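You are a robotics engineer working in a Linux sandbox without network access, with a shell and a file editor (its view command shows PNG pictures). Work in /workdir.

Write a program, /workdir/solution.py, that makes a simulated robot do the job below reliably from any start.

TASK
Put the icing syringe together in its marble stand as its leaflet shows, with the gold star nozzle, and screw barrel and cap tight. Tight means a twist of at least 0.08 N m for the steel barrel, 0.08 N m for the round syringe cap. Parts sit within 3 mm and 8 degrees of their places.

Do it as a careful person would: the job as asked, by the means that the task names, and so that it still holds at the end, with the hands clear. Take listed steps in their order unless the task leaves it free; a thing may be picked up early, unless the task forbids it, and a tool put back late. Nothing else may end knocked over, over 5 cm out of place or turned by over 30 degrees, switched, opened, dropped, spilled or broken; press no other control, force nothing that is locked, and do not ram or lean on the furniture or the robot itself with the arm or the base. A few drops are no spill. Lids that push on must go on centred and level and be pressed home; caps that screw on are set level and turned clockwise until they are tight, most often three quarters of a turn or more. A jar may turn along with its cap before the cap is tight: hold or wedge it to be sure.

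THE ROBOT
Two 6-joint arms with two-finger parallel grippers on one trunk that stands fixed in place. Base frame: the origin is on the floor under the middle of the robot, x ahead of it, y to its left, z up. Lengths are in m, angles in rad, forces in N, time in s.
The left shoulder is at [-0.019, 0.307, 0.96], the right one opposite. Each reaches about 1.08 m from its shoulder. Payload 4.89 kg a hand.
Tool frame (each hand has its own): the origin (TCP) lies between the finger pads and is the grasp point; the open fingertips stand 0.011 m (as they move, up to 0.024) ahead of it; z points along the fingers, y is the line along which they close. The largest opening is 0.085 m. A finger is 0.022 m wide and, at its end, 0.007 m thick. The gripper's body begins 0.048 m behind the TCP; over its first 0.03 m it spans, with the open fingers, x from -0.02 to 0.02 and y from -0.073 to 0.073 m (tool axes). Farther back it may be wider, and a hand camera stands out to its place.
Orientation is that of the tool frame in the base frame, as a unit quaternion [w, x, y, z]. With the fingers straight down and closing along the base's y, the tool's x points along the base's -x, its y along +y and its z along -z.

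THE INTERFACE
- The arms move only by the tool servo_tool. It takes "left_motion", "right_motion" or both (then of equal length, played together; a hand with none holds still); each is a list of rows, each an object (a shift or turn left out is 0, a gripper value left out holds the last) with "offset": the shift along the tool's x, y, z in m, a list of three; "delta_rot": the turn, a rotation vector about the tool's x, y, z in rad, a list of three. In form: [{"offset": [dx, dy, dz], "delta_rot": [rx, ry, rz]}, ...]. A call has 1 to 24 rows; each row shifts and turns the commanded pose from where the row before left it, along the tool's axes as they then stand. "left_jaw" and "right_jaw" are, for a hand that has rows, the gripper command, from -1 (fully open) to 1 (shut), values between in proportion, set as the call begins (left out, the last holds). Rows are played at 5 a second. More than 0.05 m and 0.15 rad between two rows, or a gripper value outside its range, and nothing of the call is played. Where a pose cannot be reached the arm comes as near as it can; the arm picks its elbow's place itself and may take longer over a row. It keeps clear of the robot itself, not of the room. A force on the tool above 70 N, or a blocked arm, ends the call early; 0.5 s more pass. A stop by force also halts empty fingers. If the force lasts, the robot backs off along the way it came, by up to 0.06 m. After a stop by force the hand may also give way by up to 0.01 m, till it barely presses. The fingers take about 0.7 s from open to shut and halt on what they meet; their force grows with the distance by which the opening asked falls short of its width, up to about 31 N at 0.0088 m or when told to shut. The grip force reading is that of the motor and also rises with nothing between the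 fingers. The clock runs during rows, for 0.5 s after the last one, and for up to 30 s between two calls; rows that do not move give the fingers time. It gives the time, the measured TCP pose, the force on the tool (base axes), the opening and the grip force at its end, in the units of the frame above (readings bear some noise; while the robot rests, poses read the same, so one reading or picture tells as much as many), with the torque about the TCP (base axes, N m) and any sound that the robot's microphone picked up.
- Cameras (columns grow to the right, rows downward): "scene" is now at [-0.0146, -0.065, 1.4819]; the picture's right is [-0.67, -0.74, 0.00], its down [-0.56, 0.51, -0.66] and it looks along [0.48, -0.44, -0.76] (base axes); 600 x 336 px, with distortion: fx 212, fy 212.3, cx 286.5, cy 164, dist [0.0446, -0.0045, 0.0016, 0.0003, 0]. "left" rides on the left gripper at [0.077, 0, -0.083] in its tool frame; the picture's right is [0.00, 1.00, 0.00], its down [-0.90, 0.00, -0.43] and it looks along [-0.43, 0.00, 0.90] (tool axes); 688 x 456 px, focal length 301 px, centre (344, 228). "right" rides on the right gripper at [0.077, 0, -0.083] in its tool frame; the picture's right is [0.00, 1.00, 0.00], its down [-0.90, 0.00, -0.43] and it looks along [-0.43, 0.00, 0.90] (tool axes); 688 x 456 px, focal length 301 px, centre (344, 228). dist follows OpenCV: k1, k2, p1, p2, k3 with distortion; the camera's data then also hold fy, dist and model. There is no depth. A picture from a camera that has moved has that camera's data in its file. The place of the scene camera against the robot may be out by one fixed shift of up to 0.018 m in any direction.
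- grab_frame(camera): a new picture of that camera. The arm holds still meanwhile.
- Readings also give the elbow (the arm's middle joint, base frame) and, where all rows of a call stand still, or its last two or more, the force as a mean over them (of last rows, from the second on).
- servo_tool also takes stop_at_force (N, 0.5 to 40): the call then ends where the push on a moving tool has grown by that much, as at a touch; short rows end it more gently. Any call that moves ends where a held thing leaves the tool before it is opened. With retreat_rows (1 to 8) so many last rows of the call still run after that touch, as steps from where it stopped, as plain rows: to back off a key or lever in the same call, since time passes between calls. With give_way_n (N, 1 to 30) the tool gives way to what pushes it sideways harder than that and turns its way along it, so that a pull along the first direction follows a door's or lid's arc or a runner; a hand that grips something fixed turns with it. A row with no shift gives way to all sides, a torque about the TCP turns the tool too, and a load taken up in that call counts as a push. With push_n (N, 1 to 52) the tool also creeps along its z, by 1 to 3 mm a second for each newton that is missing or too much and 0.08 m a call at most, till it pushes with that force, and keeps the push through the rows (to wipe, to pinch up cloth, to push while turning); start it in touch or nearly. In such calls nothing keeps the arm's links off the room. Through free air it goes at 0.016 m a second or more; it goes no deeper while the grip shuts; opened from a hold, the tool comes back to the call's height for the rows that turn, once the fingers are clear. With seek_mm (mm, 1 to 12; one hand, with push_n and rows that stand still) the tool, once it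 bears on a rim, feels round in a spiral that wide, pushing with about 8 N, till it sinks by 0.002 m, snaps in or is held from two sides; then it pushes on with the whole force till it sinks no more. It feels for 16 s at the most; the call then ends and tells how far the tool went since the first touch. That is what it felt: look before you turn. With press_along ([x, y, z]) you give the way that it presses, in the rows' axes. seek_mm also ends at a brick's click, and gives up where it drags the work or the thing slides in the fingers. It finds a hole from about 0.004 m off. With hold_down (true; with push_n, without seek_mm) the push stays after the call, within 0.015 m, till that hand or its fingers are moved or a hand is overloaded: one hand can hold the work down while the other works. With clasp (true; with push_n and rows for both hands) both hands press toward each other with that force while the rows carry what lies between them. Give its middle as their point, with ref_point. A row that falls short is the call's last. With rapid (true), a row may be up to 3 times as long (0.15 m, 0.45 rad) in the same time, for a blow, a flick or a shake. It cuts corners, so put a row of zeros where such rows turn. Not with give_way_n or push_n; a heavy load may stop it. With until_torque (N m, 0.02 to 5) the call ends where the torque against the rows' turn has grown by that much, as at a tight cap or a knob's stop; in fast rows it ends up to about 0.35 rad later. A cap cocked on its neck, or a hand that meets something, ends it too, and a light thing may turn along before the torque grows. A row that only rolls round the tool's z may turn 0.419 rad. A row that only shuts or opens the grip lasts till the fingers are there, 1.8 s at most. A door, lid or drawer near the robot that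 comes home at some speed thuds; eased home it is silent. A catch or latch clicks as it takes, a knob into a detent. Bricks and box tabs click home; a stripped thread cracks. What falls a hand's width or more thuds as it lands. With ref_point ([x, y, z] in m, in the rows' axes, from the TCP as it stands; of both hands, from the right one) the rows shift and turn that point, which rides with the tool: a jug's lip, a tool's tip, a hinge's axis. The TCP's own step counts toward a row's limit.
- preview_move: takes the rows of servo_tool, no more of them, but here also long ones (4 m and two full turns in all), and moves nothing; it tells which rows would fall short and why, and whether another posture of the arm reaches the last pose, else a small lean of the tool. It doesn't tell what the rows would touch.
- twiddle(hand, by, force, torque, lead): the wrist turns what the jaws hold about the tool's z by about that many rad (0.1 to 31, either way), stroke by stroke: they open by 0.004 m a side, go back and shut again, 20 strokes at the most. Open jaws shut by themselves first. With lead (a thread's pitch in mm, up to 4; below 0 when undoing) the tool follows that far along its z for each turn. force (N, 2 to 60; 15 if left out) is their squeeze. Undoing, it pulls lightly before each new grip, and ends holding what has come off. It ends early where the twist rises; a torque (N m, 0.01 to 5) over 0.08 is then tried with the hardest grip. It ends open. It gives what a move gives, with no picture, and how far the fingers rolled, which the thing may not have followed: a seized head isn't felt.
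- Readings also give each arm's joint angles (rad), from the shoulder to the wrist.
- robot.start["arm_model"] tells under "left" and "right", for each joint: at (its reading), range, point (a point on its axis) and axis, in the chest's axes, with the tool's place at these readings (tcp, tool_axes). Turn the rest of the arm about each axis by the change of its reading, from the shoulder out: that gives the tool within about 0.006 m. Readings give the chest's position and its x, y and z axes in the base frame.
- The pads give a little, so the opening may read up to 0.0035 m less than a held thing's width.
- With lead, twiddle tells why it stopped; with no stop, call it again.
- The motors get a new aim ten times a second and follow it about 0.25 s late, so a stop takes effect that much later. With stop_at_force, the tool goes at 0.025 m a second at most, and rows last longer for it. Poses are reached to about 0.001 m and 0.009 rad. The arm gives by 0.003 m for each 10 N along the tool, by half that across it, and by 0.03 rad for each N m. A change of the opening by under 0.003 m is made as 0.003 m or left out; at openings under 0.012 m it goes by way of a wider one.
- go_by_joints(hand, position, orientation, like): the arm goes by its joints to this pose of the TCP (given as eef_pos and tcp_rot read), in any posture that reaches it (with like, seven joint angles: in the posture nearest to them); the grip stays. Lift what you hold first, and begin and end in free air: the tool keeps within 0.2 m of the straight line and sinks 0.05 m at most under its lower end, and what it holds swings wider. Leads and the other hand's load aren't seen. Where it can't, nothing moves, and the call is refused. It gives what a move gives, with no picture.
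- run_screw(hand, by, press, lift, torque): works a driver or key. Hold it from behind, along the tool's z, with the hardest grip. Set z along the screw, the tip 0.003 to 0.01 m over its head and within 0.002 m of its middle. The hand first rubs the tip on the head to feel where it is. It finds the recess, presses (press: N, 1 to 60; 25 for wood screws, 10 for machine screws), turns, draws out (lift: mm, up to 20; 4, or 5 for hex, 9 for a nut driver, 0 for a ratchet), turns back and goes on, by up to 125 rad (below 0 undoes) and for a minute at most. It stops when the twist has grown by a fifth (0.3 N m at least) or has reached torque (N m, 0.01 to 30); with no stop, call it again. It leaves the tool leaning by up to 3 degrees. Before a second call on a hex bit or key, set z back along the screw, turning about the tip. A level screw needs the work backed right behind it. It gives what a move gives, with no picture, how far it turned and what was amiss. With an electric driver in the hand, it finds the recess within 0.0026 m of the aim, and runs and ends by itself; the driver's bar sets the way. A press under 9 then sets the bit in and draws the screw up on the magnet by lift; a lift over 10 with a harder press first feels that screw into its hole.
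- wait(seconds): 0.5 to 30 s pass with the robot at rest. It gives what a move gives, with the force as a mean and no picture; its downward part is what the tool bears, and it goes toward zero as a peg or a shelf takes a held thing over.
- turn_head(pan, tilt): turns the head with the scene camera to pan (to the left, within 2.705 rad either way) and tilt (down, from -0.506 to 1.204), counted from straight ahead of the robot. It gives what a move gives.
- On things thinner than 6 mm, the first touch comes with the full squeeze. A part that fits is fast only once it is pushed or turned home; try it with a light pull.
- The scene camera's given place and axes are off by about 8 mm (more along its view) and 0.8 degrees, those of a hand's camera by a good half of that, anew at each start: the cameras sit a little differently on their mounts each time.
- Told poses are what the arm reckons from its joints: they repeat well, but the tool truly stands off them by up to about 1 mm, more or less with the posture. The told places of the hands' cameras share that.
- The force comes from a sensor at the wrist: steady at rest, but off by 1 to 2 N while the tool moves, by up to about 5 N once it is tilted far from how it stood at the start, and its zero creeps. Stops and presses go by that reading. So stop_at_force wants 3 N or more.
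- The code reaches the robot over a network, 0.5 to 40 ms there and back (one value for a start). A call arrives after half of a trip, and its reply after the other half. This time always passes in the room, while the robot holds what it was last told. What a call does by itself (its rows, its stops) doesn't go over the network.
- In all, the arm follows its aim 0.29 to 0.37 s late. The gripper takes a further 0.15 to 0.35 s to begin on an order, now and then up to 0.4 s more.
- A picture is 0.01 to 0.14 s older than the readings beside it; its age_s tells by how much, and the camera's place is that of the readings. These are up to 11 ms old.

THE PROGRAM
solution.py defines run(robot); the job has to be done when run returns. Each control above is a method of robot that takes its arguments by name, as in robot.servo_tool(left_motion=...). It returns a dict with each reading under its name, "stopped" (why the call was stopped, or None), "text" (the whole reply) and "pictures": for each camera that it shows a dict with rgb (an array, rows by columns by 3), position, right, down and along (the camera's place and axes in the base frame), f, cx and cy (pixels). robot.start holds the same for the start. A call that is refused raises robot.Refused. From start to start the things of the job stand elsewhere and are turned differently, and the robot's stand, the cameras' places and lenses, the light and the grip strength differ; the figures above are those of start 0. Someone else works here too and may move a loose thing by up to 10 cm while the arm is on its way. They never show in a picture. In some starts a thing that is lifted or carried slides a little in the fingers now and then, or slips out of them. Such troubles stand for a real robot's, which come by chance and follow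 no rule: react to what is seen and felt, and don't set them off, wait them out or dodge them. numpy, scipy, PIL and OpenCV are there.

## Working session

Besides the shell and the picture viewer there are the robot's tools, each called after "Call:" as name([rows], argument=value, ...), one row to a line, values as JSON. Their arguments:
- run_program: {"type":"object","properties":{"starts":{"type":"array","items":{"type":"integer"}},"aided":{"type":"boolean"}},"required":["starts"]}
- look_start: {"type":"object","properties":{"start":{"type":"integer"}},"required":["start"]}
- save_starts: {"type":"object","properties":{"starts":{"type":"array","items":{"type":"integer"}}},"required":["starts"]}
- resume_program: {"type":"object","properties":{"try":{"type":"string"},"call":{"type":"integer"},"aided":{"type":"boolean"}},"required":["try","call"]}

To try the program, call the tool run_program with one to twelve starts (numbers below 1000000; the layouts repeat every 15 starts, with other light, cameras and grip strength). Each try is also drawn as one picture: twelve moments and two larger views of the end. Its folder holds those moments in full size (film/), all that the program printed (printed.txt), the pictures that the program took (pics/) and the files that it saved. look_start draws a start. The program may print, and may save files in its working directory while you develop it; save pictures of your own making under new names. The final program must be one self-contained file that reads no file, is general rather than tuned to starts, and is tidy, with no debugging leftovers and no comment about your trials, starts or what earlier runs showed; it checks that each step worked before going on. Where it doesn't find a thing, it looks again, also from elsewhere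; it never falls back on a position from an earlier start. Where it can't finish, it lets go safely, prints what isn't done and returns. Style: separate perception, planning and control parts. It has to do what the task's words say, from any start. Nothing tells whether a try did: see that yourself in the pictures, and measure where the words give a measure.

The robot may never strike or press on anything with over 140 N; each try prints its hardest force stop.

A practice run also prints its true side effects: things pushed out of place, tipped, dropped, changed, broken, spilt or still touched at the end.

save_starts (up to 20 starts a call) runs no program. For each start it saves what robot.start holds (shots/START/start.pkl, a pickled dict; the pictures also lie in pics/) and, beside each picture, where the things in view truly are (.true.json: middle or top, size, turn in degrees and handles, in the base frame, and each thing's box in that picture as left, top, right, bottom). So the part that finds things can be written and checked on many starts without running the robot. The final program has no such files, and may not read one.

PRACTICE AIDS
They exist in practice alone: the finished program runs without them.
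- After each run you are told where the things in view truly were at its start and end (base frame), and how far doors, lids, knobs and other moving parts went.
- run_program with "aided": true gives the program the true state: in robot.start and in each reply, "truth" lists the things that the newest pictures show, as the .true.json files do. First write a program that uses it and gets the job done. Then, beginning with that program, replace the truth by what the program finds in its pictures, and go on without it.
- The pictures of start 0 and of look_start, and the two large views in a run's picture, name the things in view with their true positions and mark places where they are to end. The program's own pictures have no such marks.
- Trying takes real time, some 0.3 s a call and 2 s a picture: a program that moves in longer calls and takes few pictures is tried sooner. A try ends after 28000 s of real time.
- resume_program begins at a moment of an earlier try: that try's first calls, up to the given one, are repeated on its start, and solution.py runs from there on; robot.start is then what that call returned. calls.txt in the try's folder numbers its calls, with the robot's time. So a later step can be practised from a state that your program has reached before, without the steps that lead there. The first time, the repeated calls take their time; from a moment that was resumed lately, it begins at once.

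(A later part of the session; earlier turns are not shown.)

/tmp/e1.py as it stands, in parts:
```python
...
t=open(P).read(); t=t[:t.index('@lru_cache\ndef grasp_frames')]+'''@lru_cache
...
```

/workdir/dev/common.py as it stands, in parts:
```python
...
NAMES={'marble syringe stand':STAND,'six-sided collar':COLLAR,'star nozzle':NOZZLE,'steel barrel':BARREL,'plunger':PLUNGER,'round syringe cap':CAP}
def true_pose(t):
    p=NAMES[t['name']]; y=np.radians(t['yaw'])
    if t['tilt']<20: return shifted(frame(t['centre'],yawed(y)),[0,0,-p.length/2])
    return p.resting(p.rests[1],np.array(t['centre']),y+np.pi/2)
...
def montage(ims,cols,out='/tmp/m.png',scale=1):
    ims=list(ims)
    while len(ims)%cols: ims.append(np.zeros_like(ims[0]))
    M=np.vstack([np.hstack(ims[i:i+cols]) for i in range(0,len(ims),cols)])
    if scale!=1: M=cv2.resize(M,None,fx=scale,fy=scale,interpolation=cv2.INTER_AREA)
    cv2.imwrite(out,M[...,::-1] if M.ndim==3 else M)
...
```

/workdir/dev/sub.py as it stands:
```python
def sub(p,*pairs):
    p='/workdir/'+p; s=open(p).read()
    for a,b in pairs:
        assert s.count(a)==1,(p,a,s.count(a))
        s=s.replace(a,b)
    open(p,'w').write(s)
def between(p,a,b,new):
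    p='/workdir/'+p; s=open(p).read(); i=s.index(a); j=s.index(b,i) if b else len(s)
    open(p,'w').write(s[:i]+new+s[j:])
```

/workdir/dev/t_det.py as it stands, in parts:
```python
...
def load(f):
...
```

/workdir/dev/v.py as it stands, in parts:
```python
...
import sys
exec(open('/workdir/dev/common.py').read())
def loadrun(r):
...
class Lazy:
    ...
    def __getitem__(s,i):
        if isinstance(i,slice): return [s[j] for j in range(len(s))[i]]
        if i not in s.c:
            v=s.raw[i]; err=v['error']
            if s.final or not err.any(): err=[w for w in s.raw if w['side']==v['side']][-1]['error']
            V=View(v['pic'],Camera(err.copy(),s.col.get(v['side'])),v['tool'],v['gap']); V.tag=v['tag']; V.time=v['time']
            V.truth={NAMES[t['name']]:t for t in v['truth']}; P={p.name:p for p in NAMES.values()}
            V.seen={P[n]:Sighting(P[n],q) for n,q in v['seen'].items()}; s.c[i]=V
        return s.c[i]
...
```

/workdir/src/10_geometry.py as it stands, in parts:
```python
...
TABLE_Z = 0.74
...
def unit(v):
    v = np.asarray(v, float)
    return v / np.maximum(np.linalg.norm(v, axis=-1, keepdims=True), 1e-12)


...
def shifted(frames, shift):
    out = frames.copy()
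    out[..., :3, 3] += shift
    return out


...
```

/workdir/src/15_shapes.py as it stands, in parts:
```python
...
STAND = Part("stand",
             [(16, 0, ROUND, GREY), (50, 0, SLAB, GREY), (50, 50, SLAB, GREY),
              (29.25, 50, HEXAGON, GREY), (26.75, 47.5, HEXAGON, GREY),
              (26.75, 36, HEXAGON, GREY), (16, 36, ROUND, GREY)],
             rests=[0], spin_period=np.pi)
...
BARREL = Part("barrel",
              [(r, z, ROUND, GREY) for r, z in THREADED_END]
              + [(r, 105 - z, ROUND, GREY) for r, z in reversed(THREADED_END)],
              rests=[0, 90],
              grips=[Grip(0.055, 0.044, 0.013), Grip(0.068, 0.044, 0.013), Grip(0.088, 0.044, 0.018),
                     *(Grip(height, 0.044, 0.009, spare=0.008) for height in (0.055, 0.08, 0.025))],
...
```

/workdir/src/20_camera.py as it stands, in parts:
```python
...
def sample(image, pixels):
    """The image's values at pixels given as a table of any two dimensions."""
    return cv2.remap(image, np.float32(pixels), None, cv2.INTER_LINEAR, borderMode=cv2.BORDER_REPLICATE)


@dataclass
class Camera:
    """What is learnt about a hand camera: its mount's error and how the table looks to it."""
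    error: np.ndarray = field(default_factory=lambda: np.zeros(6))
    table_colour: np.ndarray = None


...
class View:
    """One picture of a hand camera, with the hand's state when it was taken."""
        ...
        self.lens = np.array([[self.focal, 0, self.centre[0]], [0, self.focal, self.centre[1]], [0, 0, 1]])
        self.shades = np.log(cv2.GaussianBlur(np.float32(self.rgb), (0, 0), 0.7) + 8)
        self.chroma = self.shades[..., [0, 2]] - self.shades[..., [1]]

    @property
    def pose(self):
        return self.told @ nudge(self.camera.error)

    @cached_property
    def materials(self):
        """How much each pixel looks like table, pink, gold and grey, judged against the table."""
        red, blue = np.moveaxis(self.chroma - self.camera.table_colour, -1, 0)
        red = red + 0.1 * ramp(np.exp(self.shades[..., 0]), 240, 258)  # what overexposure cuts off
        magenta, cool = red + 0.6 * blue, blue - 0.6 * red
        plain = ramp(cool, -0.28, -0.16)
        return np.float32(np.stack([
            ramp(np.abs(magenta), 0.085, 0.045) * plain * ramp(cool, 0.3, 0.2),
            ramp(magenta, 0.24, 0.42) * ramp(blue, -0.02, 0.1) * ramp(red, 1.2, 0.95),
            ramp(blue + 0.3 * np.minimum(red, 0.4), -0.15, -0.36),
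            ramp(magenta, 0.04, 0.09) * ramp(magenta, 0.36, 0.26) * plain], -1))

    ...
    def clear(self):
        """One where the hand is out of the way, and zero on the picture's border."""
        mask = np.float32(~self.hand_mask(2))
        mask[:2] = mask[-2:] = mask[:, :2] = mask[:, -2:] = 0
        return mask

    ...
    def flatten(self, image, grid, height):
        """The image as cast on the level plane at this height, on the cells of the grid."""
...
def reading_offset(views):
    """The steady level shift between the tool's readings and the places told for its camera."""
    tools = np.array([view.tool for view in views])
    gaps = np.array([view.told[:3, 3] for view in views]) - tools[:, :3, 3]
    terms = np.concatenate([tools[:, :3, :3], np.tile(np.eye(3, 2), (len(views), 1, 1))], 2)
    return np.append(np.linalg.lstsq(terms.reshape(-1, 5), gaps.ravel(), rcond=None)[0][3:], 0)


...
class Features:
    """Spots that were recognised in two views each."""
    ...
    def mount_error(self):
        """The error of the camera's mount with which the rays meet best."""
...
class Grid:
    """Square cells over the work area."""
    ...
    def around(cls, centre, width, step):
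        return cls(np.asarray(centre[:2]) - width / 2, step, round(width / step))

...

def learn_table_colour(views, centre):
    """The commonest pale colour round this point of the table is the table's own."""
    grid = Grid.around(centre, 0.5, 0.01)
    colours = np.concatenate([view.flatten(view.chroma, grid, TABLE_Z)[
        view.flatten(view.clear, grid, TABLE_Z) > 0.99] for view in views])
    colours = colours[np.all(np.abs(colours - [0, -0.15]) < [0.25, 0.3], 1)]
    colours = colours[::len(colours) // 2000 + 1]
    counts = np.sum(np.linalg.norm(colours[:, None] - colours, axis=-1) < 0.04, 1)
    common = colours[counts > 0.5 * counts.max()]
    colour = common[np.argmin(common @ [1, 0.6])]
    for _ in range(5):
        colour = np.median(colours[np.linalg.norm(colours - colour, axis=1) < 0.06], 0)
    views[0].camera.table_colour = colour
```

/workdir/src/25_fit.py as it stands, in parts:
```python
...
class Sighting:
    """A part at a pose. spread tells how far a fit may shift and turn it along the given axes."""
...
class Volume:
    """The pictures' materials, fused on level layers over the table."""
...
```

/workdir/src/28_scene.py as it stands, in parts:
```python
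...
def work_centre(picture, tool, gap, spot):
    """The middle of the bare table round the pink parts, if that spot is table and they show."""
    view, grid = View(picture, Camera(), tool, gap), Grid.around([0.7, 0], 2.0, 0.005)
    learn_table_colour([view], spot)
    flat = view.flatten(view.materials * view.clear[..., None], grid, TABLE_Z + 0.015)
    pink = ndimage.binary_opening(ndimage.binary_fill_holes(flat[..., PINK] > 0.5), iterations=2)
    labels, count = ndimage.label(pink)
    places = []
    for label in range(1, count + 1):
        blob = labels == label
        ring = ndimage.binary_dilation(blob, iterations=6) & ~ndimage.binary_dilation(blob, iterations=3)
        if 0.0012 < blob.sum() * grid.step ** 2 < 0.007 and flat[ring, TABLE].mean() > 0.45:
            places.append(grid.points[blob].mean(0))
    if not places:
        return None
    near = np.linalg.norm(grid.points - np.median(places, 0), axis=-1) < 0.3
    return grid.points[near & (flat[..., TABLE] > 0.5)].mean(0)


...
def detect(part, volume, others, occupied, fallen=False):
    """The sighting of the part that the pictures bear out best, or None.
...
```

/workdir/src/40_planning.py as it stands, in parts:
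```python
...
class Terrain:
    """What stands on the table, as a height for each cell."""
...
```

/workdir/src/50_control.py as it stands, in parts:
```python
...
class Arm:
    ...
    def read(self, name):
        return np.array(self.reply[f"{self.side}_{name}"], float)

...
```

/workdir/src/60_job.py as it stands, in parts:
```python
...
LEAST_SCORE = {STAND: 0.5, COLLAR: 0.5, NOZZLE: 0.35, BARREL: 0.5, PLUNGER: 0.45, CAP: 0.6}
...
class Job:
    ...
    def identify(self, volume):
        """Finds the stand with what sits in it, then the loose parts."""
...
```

View /tmp/m.png

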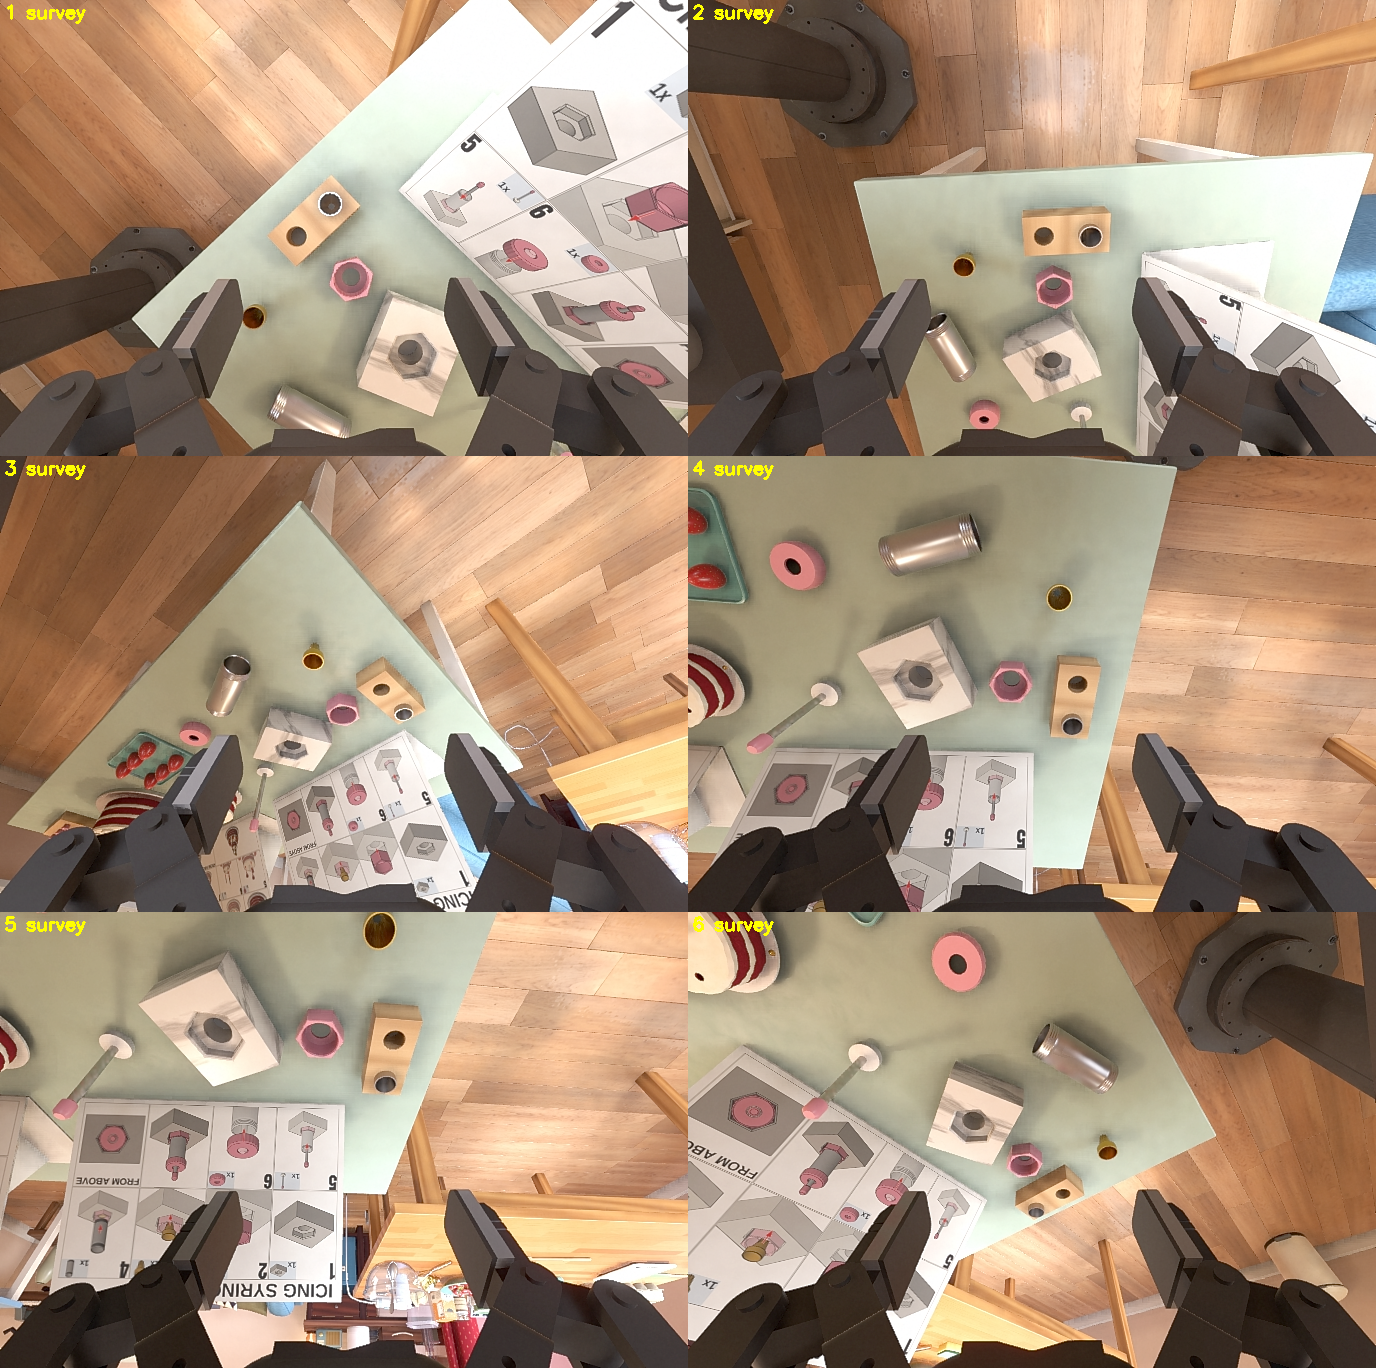

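```bash
cd /workdir; cat dev/common.py; cat > /tmp/a.py <<'E'
exec(open('/workdir/dev/v.py').read().split("if __name__")[0])
L=Lazy(sys.argv[1]); print(L[1].camera.table_colour)
ims=[]
for i in map(int,sys.argv[2:]):
    m=L[i].materials; ims.append(np.uint8(np.clip(m@np.array([[0,160,0],[255,80,200],[255,200,0],[200,200,255]]),0,255)))
montage(ims,3,scale=.65)
E
cp /tmp/a.py dev/mat.py; python3 dev/mat.py 023_start87 1 2 3 4 5 6
```

```text
import pickle,glob,time,sys,os
for _f in sorted(glob.glob('/workdir/src/*.py')): exec(compile(open(_f).read(),_f,'exec'))
NAMES={'marble syringe stand':STAND,'six-sided collar':COLLAR,'star nozzle':NOZZLE,'steel barrel':BARREL,'plunger':PLUNGER,'round syringe cap':CAP}
def true_pose(t):
    p=NAMES[t['name']]; y=np.radians(t['yaw'])
    if t['tilt']<20: return shifted(frame(t['centre'],yawed(y)),[0,0,-p.length/2])
    return p.resting(p.rests[1],np.array(t['centre']),y+np.pi/2)
def datasets(): return sorted(glob.glob('/workdir/runs/009_start*/data.pkl')+glob.glob('/workdir/runs/010_start*/data.pkl'))
def montage(ims,cols,out='/tmp/m.png',scale=1):
    ims=list(ims)
    while len(ims)%cols: ims.append(np.zeros_like(ims[0]))
    M=np.vstack([np.hstack(ims[i:i+cols]) for i in range(0,len(ims),cols)])
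    if scale!=1: M=cv2.resize(M,None,fx=scale,fy=scale,interpolation=cv2.INTER_AREA)
    cv2.imwrite(out,M[...,::-1] if M.ndim==3 else M)
def calibrate_by_features(V):
    F=Features(V); V[0].camera.error=F.mount_error(); return F.points()
[-0.03914542 -0.11113989]
```

View /tmp/m.png

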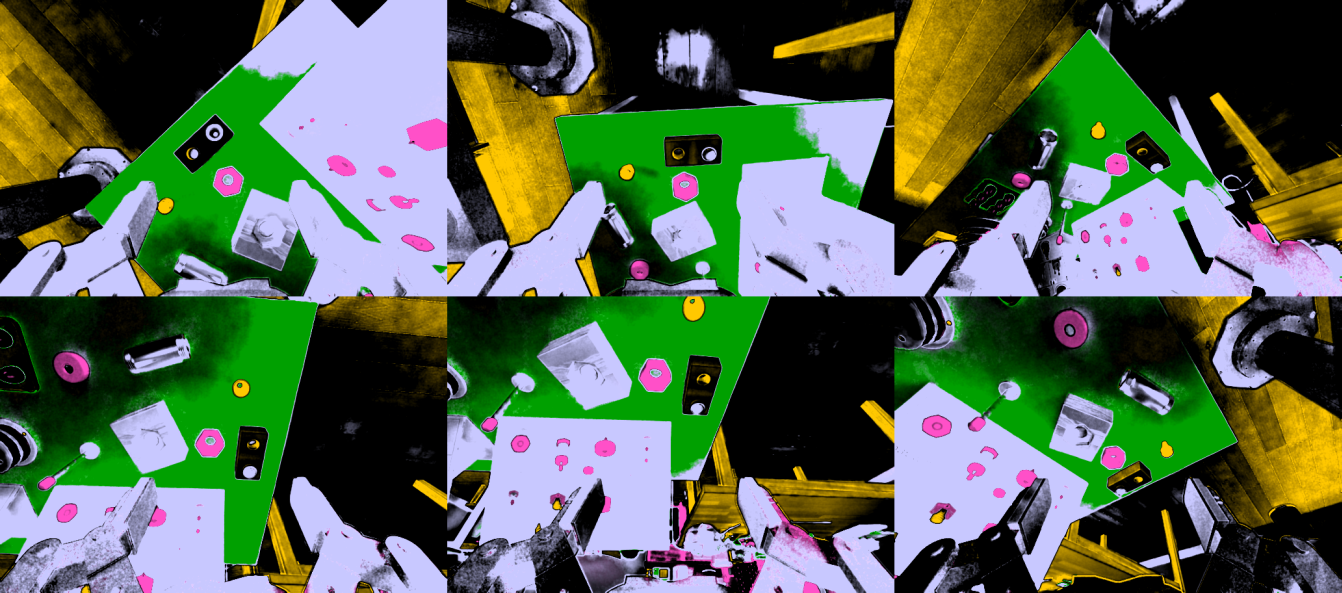

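```bash
cd /workdir; cat > dev/mk_surv.py <<'E'
# first survey of each run -> /workdir/dev/surv/RUN.pkl
import pickle,glob,os
os.makedirs('/workdir/dev/surv',exist_ok=True); have={f.split('_start')[1] for f in glob.glob('/workdir/dev/surv/*')}
for f in sorted(glob.glob('/workdir/runs/*/views.pkl'))[::-1]:
    r=f.split('/')[-2]
    if r.split('_start')[1]+'.pkl' in have: continue
    d=pickle.load(open(f,'rb')); V=d['views']
    if not V or not V[0]['tag'].startswith('find'): continue
    s=[i for i,v in enumerate(V) if v['tag'].startswith('survey')]
    if not s: continue
    n=s[0]
    while n<len(V) and V[n]['tag'].startswith('survey') and n<s[0]+8: n+=1
    side=V[s[0]]['side']; last=[v for v in V if v['side']==side][-1]
    pickle.dump(dict(find=V[:s[0]],views=V[s[0]:n],error=last['error'],colour=last['colour'],truth=V[n-1]['truth'],start=d['start']),open('/workdir/dev/surv/%s.pkl'%r,'wb')); have.add(r.split('_start')[1]+'.pkl')
E
python3 dev/mk_surv.py; ls dev/surv | wc -l; du -sh runs dev/surv; df -h /workdir | tail -1
cat > /tmp/a.py <<'E'
exec(open('/workdir/dev/common.py').read())
ims=[]
for f in sorted(glob.glob('/workdir/dev/surv/*.pkl')):
    d=pickle.load(open(f,'rb')); cam=Camera(d['error'],d['colour']); V=[View(v['pic'],cam,v['tool'],v['gap']) for v in d['views']]
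    c=np.mean([t['centre'][:2] for t in d['truth']],0); g=Grid.around(c,1.0,.008)
    A=np.array([np.where(v.flatten(v.clear,g,TABLE_Z)[...,None]>.99,v.flatten(v.chroma,g,TABLE_Z),np.nan) for v in V])-d['colour']
    import warnings; warnings.simplefilter('ignore')
    M=np.nanmedian(A,0); mag,cool=M[...,0]+.6*M[...,1],M[...,1]-.6*M[...,0]
    ok=(np.abs(mag)<.05)&(cool>-.42)&(np.linalg.norm(g.points-c,axis=-1)<.25)
    print(f[-15:-4],np.round(d['colour'],2),np.round(np.percentile(cool[ok],[3,50,97]),2),end=' | ')
    im=cv2.applyColorMap(np.uint8(np.clip(np.nan_to_num(cool,nan=-1)*200+140,0,255)),cv2.COLORMAP_JET)[...,::-1].copy(); im[~(np.abs(mag)<.07)]//=3
    cv2.putText(im,f[-6:-4],(2,12),0,.45,(255,255,255),1); ims.append(im)
montage(ims,11)
E
python3 /tmp/a.py
```

```text
50
7.2G	runs
524M	dev/surv
/dev/vda        252G  9.4G   72G  12% /
/014_start5 [-0.03 -0.15] [-0.1  -0.01  0.03] | 015_start30 [ 0.06 -0.32] [-0.04  0.08  0.17] | 015_start31 [ 0.01 -0.11] [-0.05  0.01  0.1 ] | 015_start33 [ 0.02 -0.21] [-0.04  0.    0.07] | 015_start36 [-0.03 -0.15] [-0.02  0.01  0.11] | 016_start32 [ 0.02 -0.17] [-0.04  0.    0.04] | 016_start34 [ 0.   -0.14] [-0.05  0.03  0.13] | 016_start37 [-0.02 -0.13] [-0.03  0.    0.06] | 016_start38 [ 0.03 -0.13] [-0.04  0.01  0.05] | 016_start39 [ 0.   -0.21] [-0.03 -0.    0.07] | 016_start40 [ 0.03 -0.17] [-0.07  0.    0.09] | 016_start41 [ 0.02 -0.17] [-0.03  0.    0.1 ] | 016_start42 [ 0.   -0.16] [-0.08 -0.01  0.06] | 016_start43 [ 0.01 -0.13] [-0.04 -0.    0.02] | 016_start44 [ 0.01 -0.17] [-0.05  0.    0.1 ] | 019_start46 [ 0.03 -0.18] [-0.05  0.    0.06] | 019_start47 [-0.06 -0.05] [-0.14 -0.03  0.06] | 019_start48 [-0.03 -0.15] [-0.09  0.    0.08] | 019_start50 [-0.01 -0.14] [-0.09 -0.01  0.03] | 020_start45 [-0.03 -0.13] [-0.1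   0.01  0.05] | 020_start51 [-0.   -0.14] [-0.04  0.01  0.11] | 020_start52 [-0.06 -0.09] [-0.03  0.    0.04] | 020_start53 [ 0.05 -0.19] [-0.03 -0.    0.03] | 020_start54 [ 0.09 -0.25] [-0.05  0.    0.04] | 021_start49 [ 0.01 -0.19] [-0.03  0.01  0.08] | 021_start55 [ 0.11 -0.18] [-0.08 -0.02  0.1 ] | 021_start56 [ 0.01 -0.12] [-0.16 -0.02  0.08] | 021_start57 [ 0.03 -0.18] [-0.1  -0.03  0.08] | 021_start58 [-0.01 -0.18] [-0.05 -0.    0.06] | 021_start59 [ 0.01 -0.2 ] [-0.05  0.    0.1 ] | 022_start60 [ 0.08 -0.24] [-0.09  0.01  0.09] | 022_start61 [ 0.01 -0.11] [-0.05  0.    0.05] | 022_start62 [ 0.03 -0.2 ] [-0.03  0.02  0.13] | 022_start63 [ 0.01 -0.13] [-0.07  0.    0.08] | 022_start64 [-0.01 -0.13] [-0.04  0.    0.07] | 022_start65 [ 0.04 -0.25] [-0.04 -0.    0.1 ] | 022_start66 [ 0.07 -0.22] [-0.03  0.01  0.13] | 022_start67 [ 0.01 -0.12] [-0.03  0.    0.05] | 022_start68 [ 0.   -0.19] [-0.05  0.02  0.12] | 022_start69 [ 0.06 -0.22] [-0.04  0.    0.03] | 023_start70 [-0.03 -0.12] [-0.03 -0.    0.02] | 023_start71 [ 0.02 -0.22] [-0.03  0.    0.06] | 023_start72 [ 0.03 -0.2 ] [-0.05  0.    0.06] | 023_start73 [ 0.02 -0.15] [-0.06 -0.01  0.04] | 023_start74 [ 0.03 -0.16] [-0.04  0.    0.09] | 023_start85 [ 0.01 -0.16] [-0.07 -0.    0.06] | 023_start86 [-0.   -0.21] [-0.03  0.    0.02] | 023_start87 [-0.04 -0.11] [-0.28 -0.19  0.  ] | 023_start88 [ 0.05 -0.17] [-0.08 -0.01  0.05] | 023_start89 [ 0.07 -0.28] [-0.05  0.    0.1 ] | 
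```

View /tmp/m.png

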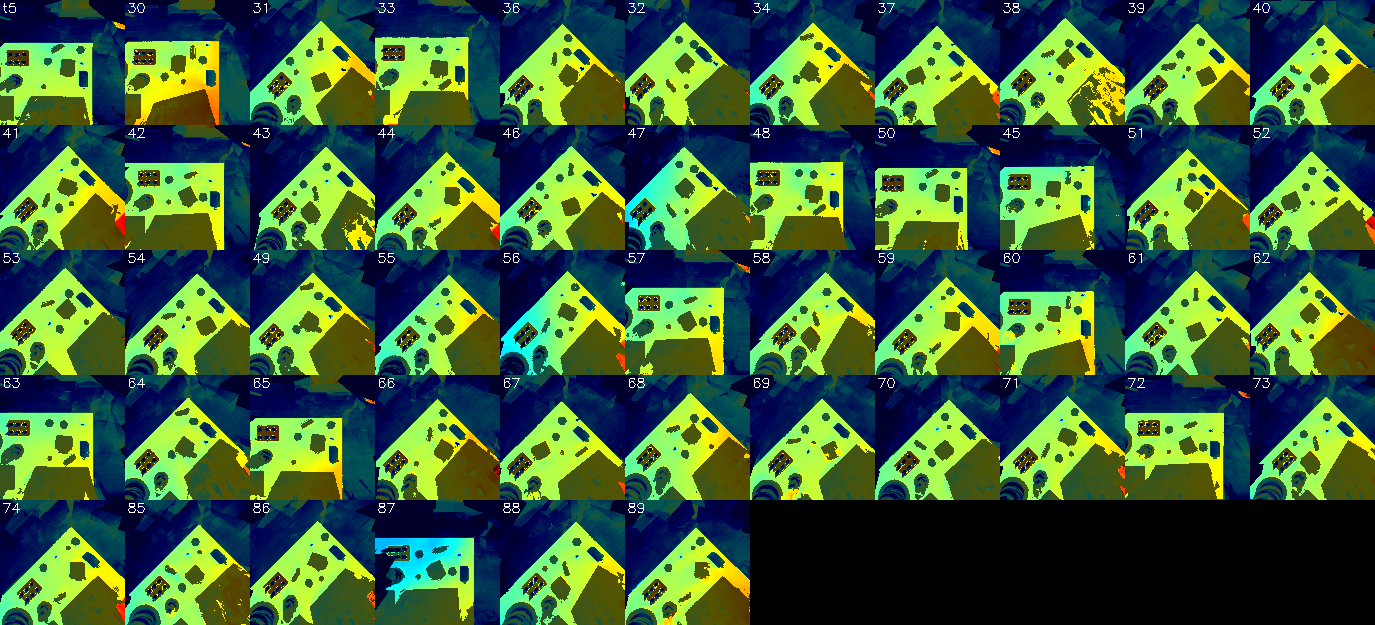

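```bash
cd /workdir; cat > /tmp/e.py <<'E'
exec(open('/workdir/dev/sub.py').read())
s=open('/workdir/src/20_camera.py').read()
grid=s[s.index('@dataclass\nclass Grid'):s.index('def learn_table_colour')]
sub('src/20_camera.py',(grid,''),
('''@dataclass
class Camera:
    """What is learnt about a hand camera: its mount's error and how the table looks to it."""
    error: np.ndarray = field(default_factory=lambda: np.zeros(6))
    table_colour: np.ndarray = None
''',grid+'''IN_REACH = Grid.around([0.7, 0], 2.0, 0.02)


@dataclass
class Camera:
    """What is learnt about a hand camera: its mount's error, and the table's colour on each cell in reach."""
    error: np.ndarray = field(default_factory=lambda: np.zeros(6))
    table_colour: np.ndarray = None
'''),
('''    @cached_property
    def materials(self):
        """How much each pixel looks like table, pink, gold and grey, judged against the table."""
        red, blue = np.moveaxis(self.chroma - self.camera.table_colour, -1, 0)
''','''    def backdrop(self):
        """For each pixel, the colour that the table has in the light where it looks."""
        pose, (rows, columns) = self.pose, np.indices(self.rgb.shape[:2])
        rays = unit(self.rays(np.stack([columns, rows], -1))) @ pose[:3, :3].T
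        spots = pose[:2, 3] + rays[..., :2] * (pose[2, 3] - TABLE_Z) / np.maximum(-rays[..., 2:], 0.45)
        return sample(self.camera.table_colour, (spots - IN_REACH.corner)[..., ::-1] / IN_REACH.step)

    @cached_property
    def materials(self):
        """How much each pixel looks like table, pink, gold and grey, judged against the table."""
        red, blue = np.moveaxis(self.chroma - self.backdrop(), -1, 0)
'''),
('''def learn_table_colour(views, centre):
    """The commonest pale colour round this point of the table is the table's own."""
''','''def commonest_colour(views, centre):
    """The commonest pale colour round this point of the table, which is the table's own."""
'''),
('''    views[0].camera.table_colour = colour
''','''    return colour


def learn_table_colour(views, centre):
    """Follows the table's colour outward from this point, as the light on it gets warmer or cooler."""
    def spread(values):
        return sum(share * cv2.GaussianBlur(np.float32(values), (0, 0), width) for share, width in ((1, 3), (0.05, 12)))

    colour, drift = commonest_colour(views, centre), np.zeros((IN_REACH.size,) * 2)
    red, blue = np.moveaxis([view.flatten(view.chroma, IN_REACH, TABLE_Z) - colour for view in views], -1, 0)
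    magenta, cool = red + 0.6 * blue, blue - 0.6 * red
    alike = (np.abs(magenta) < 0.045) & [view.flatten(view.clear, IN_REACH, TABLE_Z) > 0.99 for view in views]
    for reach in np.linspace(0.25, 0.6, 8):
        table = alike & (np.abs(cool - drift) < 0.08) & (np.linalg.norm(IN_REACH.points - centre, axis=-1) < reach)
        drift = spread(np.sum(table * cool, 0)) / (spread(table.sum(0)) + 1e-4)
    views[0].camera.table_colour = np.float32(colour + drift[..., None] * np.array([-0.6, 1]) / 1.36)
'''))
sub('src/28_scene.py',("Grid.around([0.7, 0], 2.0, 0.005)","Grid(IN_REACH.corner, IN_REACH.step / 4, IN_REACH.size * 4)"))
sub('dev/v.py',("Camera(err.copy(),s.col.get(v['side']))","Camera(err.copy(),asfield(s.col.get(v['side'])))"))
open('/workdir/dev/common.py','a').write("def asfield(c): return c if c is None or c.ndim==3 else np.float32(np.broadcast_to(c,(100,100,2)))\n")
E
python3 /tmp/e.py; cat > /tmp/a.py <<'E'
exec(open('/workdir/dev/common.py').read())
ims=[]
for f in sorted(glob.glob('/workdir/dev/surv/*.pkl')):
    d=pickle.load(open(f,'rb')); cam=Camera(d['error']); V=[View(v['pic'],cam,v['tool'],v['gap']) for v in d['views']]
    w=d['find'][-1]; c0=None
    for spot in ([0.68, -0.05], [0.58, -0.5]):
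        if c0 is None: c0=work_centre(w['pic'],w['tool'],w['gap'],spot)
    c=np.mean([t['centre'][:2] for t in d['truth']],0); g=Grid.around(c,1.0,.008)
    if c0 is None: print(f,'NONE'); c0=c
    learn_table_colour(V,c0)
    A=np.array([np.where(v.flatten(v.clear,g,TABLE_Z)[...,None]>.99,v.flatten(v.chroma-v.backdrop(),g,TABLE_Z),np.nan) for v in V])
    import warnings; warnings.simplefilter('ignore')
    M=np.nanmedian(A,0); mag,cool=M[...,0]+.6*M[...,1],M[...,1]-.6*M[...,0]
    ok=(np.abs(mag)<.05)&(cool>-.32)&(np.linalg.norm(g.points-c,axis=-1)<.25)
    print(f[-6:-4],np.round((c0-c)*100),np.round(np.percentile(cool[ok],[3,97]),2),end=' | ')
    im=cv2.applyColorMap(np.uint8(np.clip(np.nan_to_num(cool,nan=-1)*200+140,0,255)),cv2.COLORMAP_JET)[...,::-1].copy(); im[~(np.abs(mag)<.07)]//=3
    cv2.putText(im,f[-6:-4],(2,12),0,.45,(255,255,255),1); ims.append(im)
montage(ims,11)
E
time python3 /tmp/a.py
```

```text
t5 [ 4. -0.] [-0.04  0.02] | 30 [ 5. -3.] [-0.05  0.03] | 31 [-1. -4.] [-0.03  0.03] | 33 [-3. -3.] [-0.03  0.02] | 36 [-7. -3.] [-0.02  0.03] | 32 [-6. -4.] [-0.03  0.02] | 34 [-1. -7.] [-0.03  0.02] | 37 [-3. -4.] [-0.03  0.02] | 38 [-3. -2.] [-0.03  0.02] | 39 [-4.  3.] [-0.01  0.02] | 40 [2. 2.] [-0.04  0.03] | 41 [-3. -1.] [-0.03  0.02] | 42 [1. 1.] [-0.03  0.03] | 43 [-4.  6.] [-0.03  0.02] | 44 [-1. -2.] [-0.03  0.03] | 46 [-1. -4.] [-0.03  0.02] | 47 [-6. -5.] [-0.03  0.03] | 48 [-4. -3.] [-0.05  0.03] | 50 [ 4. -1.] [-0.04  0.02] | 45 [ 5. -4.] [-0.04  0.02] | 51 [-7. -2.] [-0.04  0.03] | 52 [-3. -4.] [-0.02  0.02] | 53 [-1. -2.] [-0.03  0.01] | 54 [-4.  4.] [-0.03  0.02] | 49 [-1. -8.] [-0.03  0.02] | 55 [1. 1.] [-0.03  0.03] | 56 [-2.  0.] [-0.03  0.03] | 57 [0. 2.] [-0.02  0.03] | 58 [-1. -0.] [-0.03  0.03] | 59 [-0. -2.] [-0.03  0.03] | 60 [ 4.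 -3.] [-0.04  0.03] | 61 [-2. -4.] [-0.03  0.02] | 62 [-7. -4.] [-0.04  0.05] | 63 [-4. -3.] [-0.03  0.02] | 64 [-1. -8.] [-0.04  0.02] | 65 [ 4. -1.] [-0.03  0.02] | 66 [-7. -2.] [-0.03  0.03] | 67 [-3. -4.] [-0.02  0.02] | 68 [-3. -3.] [-0.04  0.03] | 69 [-4.  4.] [-0.03  0.03] | 70 [1. 1.] [-0.02  0.01] | 71 [-2. -0.] [-0.03  0.02] | 72 [ 0. -0.] [-0.02  0.02] | 73 [-5.  5.] [-0.04  0.03] | 74 [-1. -2.] [-0.03  0.03] | 85 [1. 1.] [-0.05  0.03] | 86 [-3. -0.] [-0.03  0.02] | 87 [1. 2.] [-0.04  0.04] | 88 [-1. -1.] [-0.03  0.03] | 89 [-0. -2.] [-0.04  0.03] | 
real	0m20.599s
user	0m20.308s
sys	0m0.853s
```

View /tmp/m.png

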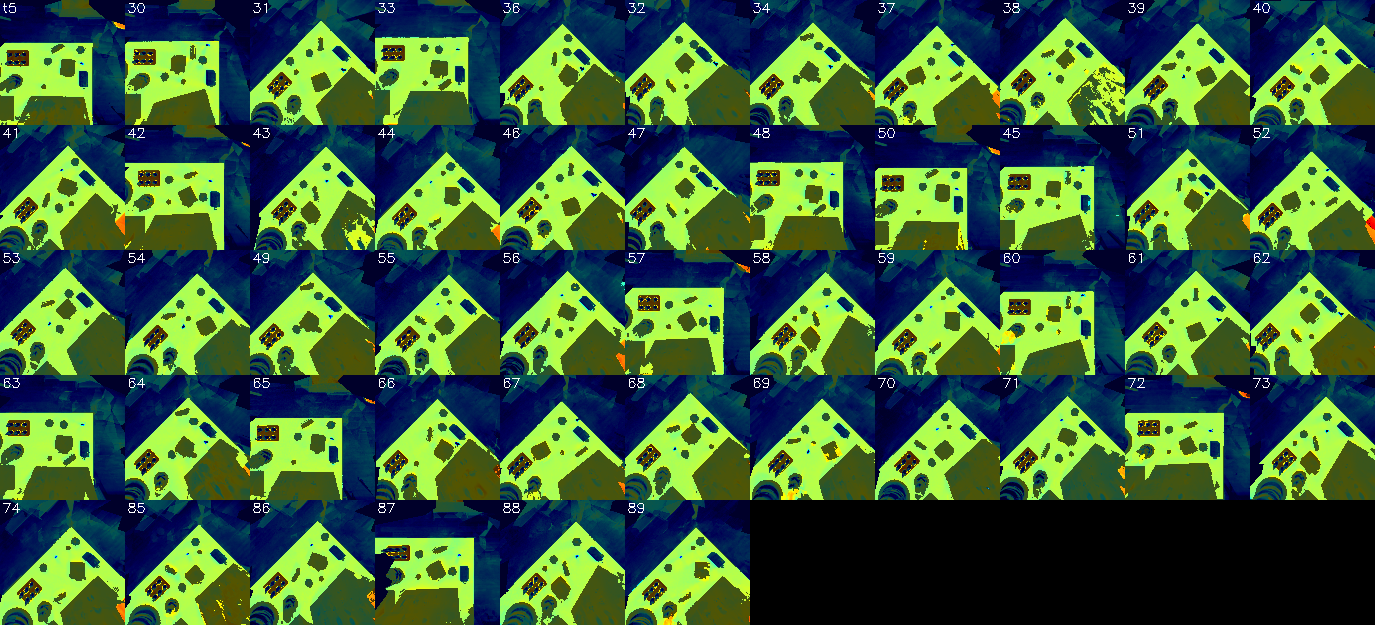

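```bash
cd /workdir; sed -i 's/for reach in np.linspace(0.25, 0.6, 8):/for reach in np.linspace(0.25, 0.7, 12):/' src/20_camera.py; cat > dev/t_surv.py <<'E'
# first-survey identification on dev/surv/*.pkl : python3 dev/t_surv.py K N [gain-tests]
import os; os.environ['OMP_NUM_THREADS']=os.environ['OPENBLAS_NUM_THREADS']='1'
exec(open('/workdir/dev/common.py').read()); cv2.setNumThreads(1)
k,n=int(sys.argv[1]),int(sys.argv[2])
for f in sorted(glob.glob('/workdir/dev/surv/*%s*.pkl'%(sys.argv[3] if len(sys.argv)>3 else '')))[k::n]:
    d=pickle.load(open(f,'rb')); cam=Camera(); V=[View(v['pic'],cam,v['tool'],v['gap']) for v in d['views']]
    sh=reading_offset(V)
    for v in V: v.tool=shifted(v.tool,sh)
    T={NAMES[t['name']]:t for t in d['truth']}; c=np.mean([t['centre'][:2] for t in d['truth']],0)
    cam.error=Features(V).mount_error(); learn_table_colour(V,c)
    j=Job.__new__(Job); j.seen={}; j.done=[]; j.fixtures=None; j.grid=Grid.around(c,1.3,.005)
    LS=dict(LEAST_SCORE); LEAST_SCORE.update({p:.05 for p in LS})
    j.identify(Volume(V,j.grid)); LEAST_SCORE.update(LS)
    print(f[-6:-4],*['%s %.2f%s'%(p.name[-3:],s.score,'' if (e:=np.linalg.norm(s.middle-T[p]['centre'])*1000)<5 else ' ERR%.0f'%e) for p,s in j.seen.items()],flush=True)
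E
(python3 dev/t_surv.py 0 2 > /tmp/s0.txt & python3 dev/t_surv.py 1 2 > /tmp/s1.txt; wait); cat /tmp/s0.txt /tmp/s1.txt | sort | awk '{printf "%s%s",$0,(NR%2?"  ||  ":"\n")}'
```

```text
30 and 0.00 lar 0.90 zle 0.52 rel 0.81 ger 0.83 cap 0.94  ||  31 and 0.00 lar 0.91 zle 0.56 rel 0.72 ger 0.81 cap 0.93
32 and 0.00 lar 0.87 zle 0.48 rel 0.63 ger 0.67 cap 0.87  ||  33 and 0.00 lar 0.88 zle 0.44 rel 0.68 ger 0.73 cap 0.91
34 and 0.00 lar 0.90 zle 0.55 rel 0.78 ger 0.73 cap 0.95  ||  36 and 0.00 lar 0.92 zle 0.56 rel 0.72 ger 0.76 cap 0.92
37 and 0.00 lar 0.87 zle 0.51 rel 0.62 ger 0.79 cap 0.90  ||  38 and 0.00 lar 0.87 zle 0.58 rel 0.76 ger 0.73 cap 0.92
39 and 0.00 lar 0.93 zle 0.53 rel 0.74 ger 0.82 cap 0.96  ||  40 and 0.00 lar 0.90 zle 0.55 rel 0.72 ger 0.78 cap 0.96
41 and 0.00 lar 0.91 zle 0.43 rel 0.70 ger 0.81 cap 0.92  ||  42 and 0.00 lar 0.90 zle 0.46 rel 0.75 ger 0.77 cap 0.95
43 and 0.00 lar 0.88 zle 0.55 rel 0.70 ger 0.85 cap 0.94  ||  44 and 0.00 lar 0.87 zle 0.49 rel 0.73 ger 0.80 cap 0.95
45 and 0.00 lar 0.85 zle 0.54 rel 0.81 ger 0.80 cap 0.95  ||  46 and 0.00 lar 0.92 zle 0.65 rel 0.68 ger 0.81 cap 0.95
47 and 0.00 lar 0.90 zle 0.67 rel 0.78 ger 0.77 cap 0.97  ||  48 and 0.00 lar 0.92 zle 0.49 rel 0.76 ger 0.74 cap 0.95
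49 and 0.00 lar 0.86 zle 0.49 rel 0.72 ger 0.76 cap 0.93  ||  50 and 0.00 lar 0.81 zle 0.41 rel 0.69 ger 0.75 cap 0.92
51 and 0.00 lar 0.89 zle 0.51 rel 0.67 ger 0.75 cap 0.90  ||  52 and 0.00 lar 0.89 zle 0.54 rel 0.69 ger 0.77 cap 0.91
53 and 0.00 lar 0.92 zle 0.49 rel 0.70 ger 0.72 cap 0.93  ||  54 and 0.00 lar 0.87 zle 0.41 rel 0.64 ger 0.79 cap 0.92
55 and 0.00 lar 0.91 zle 0.53 rel 0.72 ger 0.81 cap 0.96  ||  56 and 0.00 lar 0.92 zle 0.51 rel 0.77 ger 0.75 cap 0.96
57 and 0.00 lar 0.87 zle 0.37 rel 0.66 ger 0.75 cap 0.87  ||  58 and 0.00 lar 0.84 zle 0.42 rel 0.62 ger 0.75 cap 0.85
59 and 0.00 lar 0.88 zle 0.49 rel 0.70 ger 0.79 cap 0.94  ||  60 and 0.00 lar 0.80 zle 0.55 rel 0.65 ger 0.75 cap 0.84
61 and 0.00 lar 0.90 zle 0.54 rel 0.73 ger 0.81 cap 0.95  ||  62 and 0.00 lar 0.89 zle 0.46 rel 0.68 ger 0.73 cap 0.88
63 and 0.00 lar 0.91 zle 0.45 rel 0.70 ger 0.71 cap 0.92  ||  64 and 0.00 lar 0.91 zle 0.60 rel 0.82 ger 0.80 cap 0.94
65 and 0.00 lar 0.88 zle 0.49 rel 0.75 ger 0.75 cap 0.96  ||  66 and 0.00 lar 0.93 zle 0.56 rel 0.76 ger 0.73 cap 0.94
67 and 0.00 lar 0.90 zle 0.53 rel 0.72 ger 0.80 cap 0.93  ||  68 and 0.00 lar 0.85 zle 0.41 rel 0.63 ger 0.70 cap 0.86
69 and 0.00 lar 0.89 zle 0.51 rel 0.68 ger 0.72 cap 0.92  ||  70 and 0.00 lar 0.87 zle 0.48 rel 0.72 ger 0.80 cap 0.92
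71 and 0.00 lar 0.93 zle 0.50 rel 0.76 ger 0.75 cap 0.92  ||  72 and 0.00 lar 0.92 zle 0.45 rel 0.74 ger 0.77 cap 0.94
73 and 0.00 lar 0.87 zle 0.49 rel 0.66 ger 0.83 cap 0.94  ||  74 and 0.00 lar 0.86 zle 0.45 rel 0.76 ger 0.81 cap 0.92
85 and 0.00 lar 0.89 zle 0.48 rel 0.70 ger 0.78 cap 0.94  ||  86 and 0.00 lar 0.93 zle 0.51 rel 0.76 ger 0.77 cap 0.94
87 and 0.00 lar 0.91 zle 0.48 rel 0.79 ger 0.79 cap 0.95  ||  88 and 0.00 lar 0.86 zle 0.42 rel 0.60 ger 0.79 cap 0.89
89 and 0.00 lar 0.85 zle 0.47 rel 0.74 ger 0.77 cap 0.93  ||  t5 and 0.00 lar 0.88 zle 0.51 rel 0.78 ger 0.78 cap 0.96
```

```bash
cd /workdir; cat > dev/margins.py <<'E'
import re,glob,sys,collections,numpy as np
D=collections.defaultdict(list)
for f in [f for a in sys.argv[1:] for f in glob.glob('/workdir/runs/%s*/log.txt'%a)]:
    for l in open(f):
        m=re.match(r'\s*[\d.]+ track (star nozzle|\w+) (\w+)[^\d]*? (\d\.\d\d) \[',l)
        if m: D['track '+m[1]].append((float(m[3]),f.split('/')[-2][-2:]))
        m=re.match(r'\s*[\d.]+ inseat (star nozzle|\w+) ([123]) (\d\.\d\d) off \[(.*?)\]',l)
        if m: D['inseat '+m[1]].append((float(m[3]),f.split('/')[-2][-2:])); o=np.array(eval(m[4])); D['off -'+m[1]].append((-round(float(np.hypot(*o[:2])),1),''))
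        m=re.match(r'\s*[\d.]+ inhand (star nozzle|\w+) (\d\.\d\d)',l)
        if m: D['inhand '+m[1]].append((float(m[2]),f.split('/')[-2][-2:]))
        m=re.match(r'\s*[\d.]+ gleam end \d (\d\.\d\d)',l)
        if m: g=float(m[1]); D['gleam hi' if g>.25 else 'gleam -lo'].append((g if g>.25 else -g,f.split('/')[-2][-2:]))
        m=re.match(r'\s*[\d.]+ barrel dir (\S+)',l)
        if m: D['dir'].append((float(m[1]),f.split('/')[-2][-2:]))
for k in sorted(D): v=sorted(D[k]); print(k,len(v),'med',v[len(v)//2][0],*['%s(%s)'%x for x in v[:4]])
E
python3 dev/margins.py 019 020 021 022 023
cat > dev/t_false.py <<'E'
import os; os.environ['OMP_NUM_THREADS']=os.environ['OPENBLAS_NUM_THREADS']='1'
exec(open('/workdir/dev/common.py').read()); cv2.setNumThreads(1)
k,n=int(sys.argv[1]),int(sys.argv[2]); _lk=likeliest; ALL=[]
def likeliest(s): ALL.extend(s); return _lk(s)
for f in sorted(glob.glob('/workdir/dev/surv/*.pkl'))[k::n]:
    d=pickle.load(open(f,'rb')); cam=Camera(d['error']); V=[View(v['pic'],cam,v['tool'],v['gap']) for v in d['views']]
    T={NAMES[t['name']]:t for t in d['truth']}; c=np.mean([t['centre'][:2] for t in d['truth']],0)
    learn_table_colour(V,c); g=Grid.around(c,1.3,.005); vol=Volume(V,g); out=[]
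    for p in NAMES.values():
        # blank out the true part, so that only false candidates remain
        keep=vol.shares; vol.shares=keep*(np.linalg.norm(g.points-T[p]['centre'][:2],axis=-1)>(.075 if p in(STAND,BARREL) else .035))
        ALL.clear(); others=[Sighting(q,true_pose(t)) for q,t in T.items() if q is not p]
        detect(p,vol,others,Terrain(g,np.full((g.size,)*2,TABLE_Z),others).heights[::2,::2]); vol.shares=keep
        w=[s for s in ALL if np.linalg.norm(s.middle-T[p]['centre'])>.03]
        out.append('%.2f'%max([s.score for s in w],default=0))
    print(f[-6:-4],*out,flush=True)
E
(python3 dev/t_false.py 0 4 > /tmp/s0.txt & python3 dev/t_false.py 1 4 > /tmp/s1.txt; wait); cat /tmp/s0.txt /tmp/s1.txt | sort | awk '{printf "%s%s",$0,(NR%3?"  ||  ":"\n")}'
```

```text
dir 62 med 0.9 -0.01(53) -0.01(58) -0.01(60) -0.01(72)
gleam -lo 60 med -0.02 -0.24(89) -0.15(45) -0.14(45) -0.14(45)
gleam hi 56 med 0.56 0.29(63) 0.37(48) 0.42(53) 0.44(52)
inhand barrel 89 med 0.73 0.56(64) 0.56(64) 0.61(72) 0.61(72)
inhand cap 65 med 0.83 0.66(65) 0.67(63) 0.67(63) 0.68(47)
inhand collar 96 med 0.79 0.67(60) 0.69(52) 0.69(53) 0.7(57)
inhand plunger 89 med 0.72 0.23(54) 0.3(54) 0.48(56) 0.48(56)
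inhand star nozzle 94 med 0.84 0.56(57) 0.56(57) 0.57(53) 0.61(48)
inseat barrel 62 med 0.65 0.56(63) 0.57(58) 0.57(88) 0.58(54)
inseat cap 57 med 0.88 0.79(86) 0.8(47) 0.82(60) 0.83(47)
inseat collar 38 med 0.81 0.74(50) 0.74(68) 0.75(49) 0.75(49)
inseat plunger 30 med 0.87 0.77(50) 0.8(88) 0.81(57) 0.81(63)
inseat star nozzle 36 med 0.66 0.55(65) 0.57(88) 0.58(57) 0.59(58)
off -barrel 62 med -0.7 -1.3() -1.2() -1.2() -1.2()
off -cap 57 med -0.2 -0.7() -0.5() -0.4() -0.4()
off -collar 38 med -0.7 -1.2() -1.0() -0.9() -0.9()
off -plunger 30 med -0.7 -1.3() -1.3() -1.2() -1.1()
off -star nozzle 36 med -0.5 -1.1() -1.1() -1.0() -1.0()
track barrel 242 med 0.68 0.38(89) 0.38(89) 0.39(60) 0.43(56)
track cap 100 med 0.89 0.76(60) 0.79(45) 0.8(57) 0.81(45)
track collar 114 med 0.84 0.61(57) 0.61(89) 0.62(49) 0.63(49)
track plunger 92 med 0.76 0.33(54) 0.5(54) 0.56(47) 0.56(56)
track star nozzle 100 med 0.71 0.42(54) 0.42(57) 0.43(57) 0.44(52)
30 0.27 0.25 0.00 0.41 0.15 0.28  ||  32 0.29 0.25 0.00 0.39 0.05 0.30  ||  36 0.33 0.29 0.00 0.43 0.21 0.28
38 0.35 0.26 0.00 0.42 0.15 0.31  ||  39 0.35 0.31 0.00 0.50 0.16 0.35  ||  42 0.27 0.26 0.00 0.46 0.25 0.27
43 0.31 0.33 0.00 0.41 0.14 0.33  ||  47 0.35 0.29 0.00 0.50 0.15 0.29  ||  48 0.34 0.29 0.00 0.42 0.14 0.30
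49 0.33 0.28 0.00 0.47 0.21 0.26  ||  51 0.33 0.29 0.00 0.37 0.12 0.27  ||  52 0.27 0.30 0.37 0.44 0.24 0.35
55 0.35 0.28 0.00 0.44 0.12 0.34  ||  58 0.24 0.36 0.00 0.36 0.17 0.32  ||  59 0.28 0.30 0.00 0.43 0.21 0.34
62 0.31 0.27 0.00 0.40 0.08 0.25  ||  63 0.31 0.24 0.00 0.41 0.19 0.29  ||  66 0.36 0.34 0.00 0.38 0.21 0.31
67 0.33 0.26 0.00 0.35 0.29 0.30  ||  70 0.31 0.26 0.00 0.46 0.14 0.30  ||  71 0.23 0.29 0.00 0.50 0.29 0.35
74 0.26 0.31 0.00 0.41 0.24 0.27  ||  85 0.27 0.31 0.00 0.39 0.04 0.30  ||  88 0.28 0.37 0.00 0.36 0.16 0.33
89 0.29 0.29 0.00 0.47 0.13 0.26  ||  t5 0.27 0.30 0.20 0.42 0.38 0.31  ||  
```

```bash
cd /workdir; for r in 023_start89 022_start63 019_start48; do grep -E "gleam|barrel dir" runs/$r/log.txt | tr '\n' ';'; echo; done; grep -c "gleam end . None" runs/02[23]*/log.txt | grep -v ":0"; for f in runs/02[23]*/log.txt; do echo -n "$(grep -c gleam $f)/$(grep -c 'barrel dir' $f) "; done; cat dev/stress.py
```

```text
 131.7 gleam end 1 0.24; 140.4 gleam end 0 0.01; 140.4 barrel dir 1.00;
 203.8 gleam end 1 0.02; 211.0 gleam end 0 0.29; 211.0 barrel dir 1.00;
 266.6 gleam end 1 0.02; 275.7 gleam end 0 0.37; 275.7 barrel dir 1.00; 359.2 gleam end 1 0.93; 368.4 gleam end 0 0.01; 368.4 barrel dir 0.01;
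6/3 2/1 1/1 2/1 2/1 2/1 2/1 1/1 2/1 2/1 2/1 2/1 6/3 2/1 1/1 2/1 2/1 0/0 2/1 2/1 
# ---- forced drops (development only) ----
_rng=None; _dropped=set(); _deliver=Job.deliver
def _dl(self,transfer):
    global _rng
    arm,part=self.arm,self.load.part
    if _rng is None: _rng=np.random.default_rng(int(abs(arm.robot.start['pictures']['right']['rgb'].sum()))%100000)
    if part not in _dropped and transfer.final:
        _dropped.add(part)
        way=self.carry_route(part,transfer,arm.tool,self.load.in_hand,self.terrain(part))
        if way and _rng.random()<_PDROP:
            path=arm.kinematics.path([arm.tool,*way]); u=_rng.uniform(.25,1); k=max(int(u*(len(path)-1)),2)
            arm.play(path[1:k+1][::-1][::2][::-1]); arm.set_gap(min(arm.gap+.02,.085)); arm.robot.wait(seconds=1.)
            _l('FORCED DROP',part.name,'u %.2f'%u,arm.tool[:3,3]*1000)
            raise Mishap('forced drop of the '+part.name)
    return _deliver(self,transfer)
Job.deliver=_dl
_PDROP=.7
```

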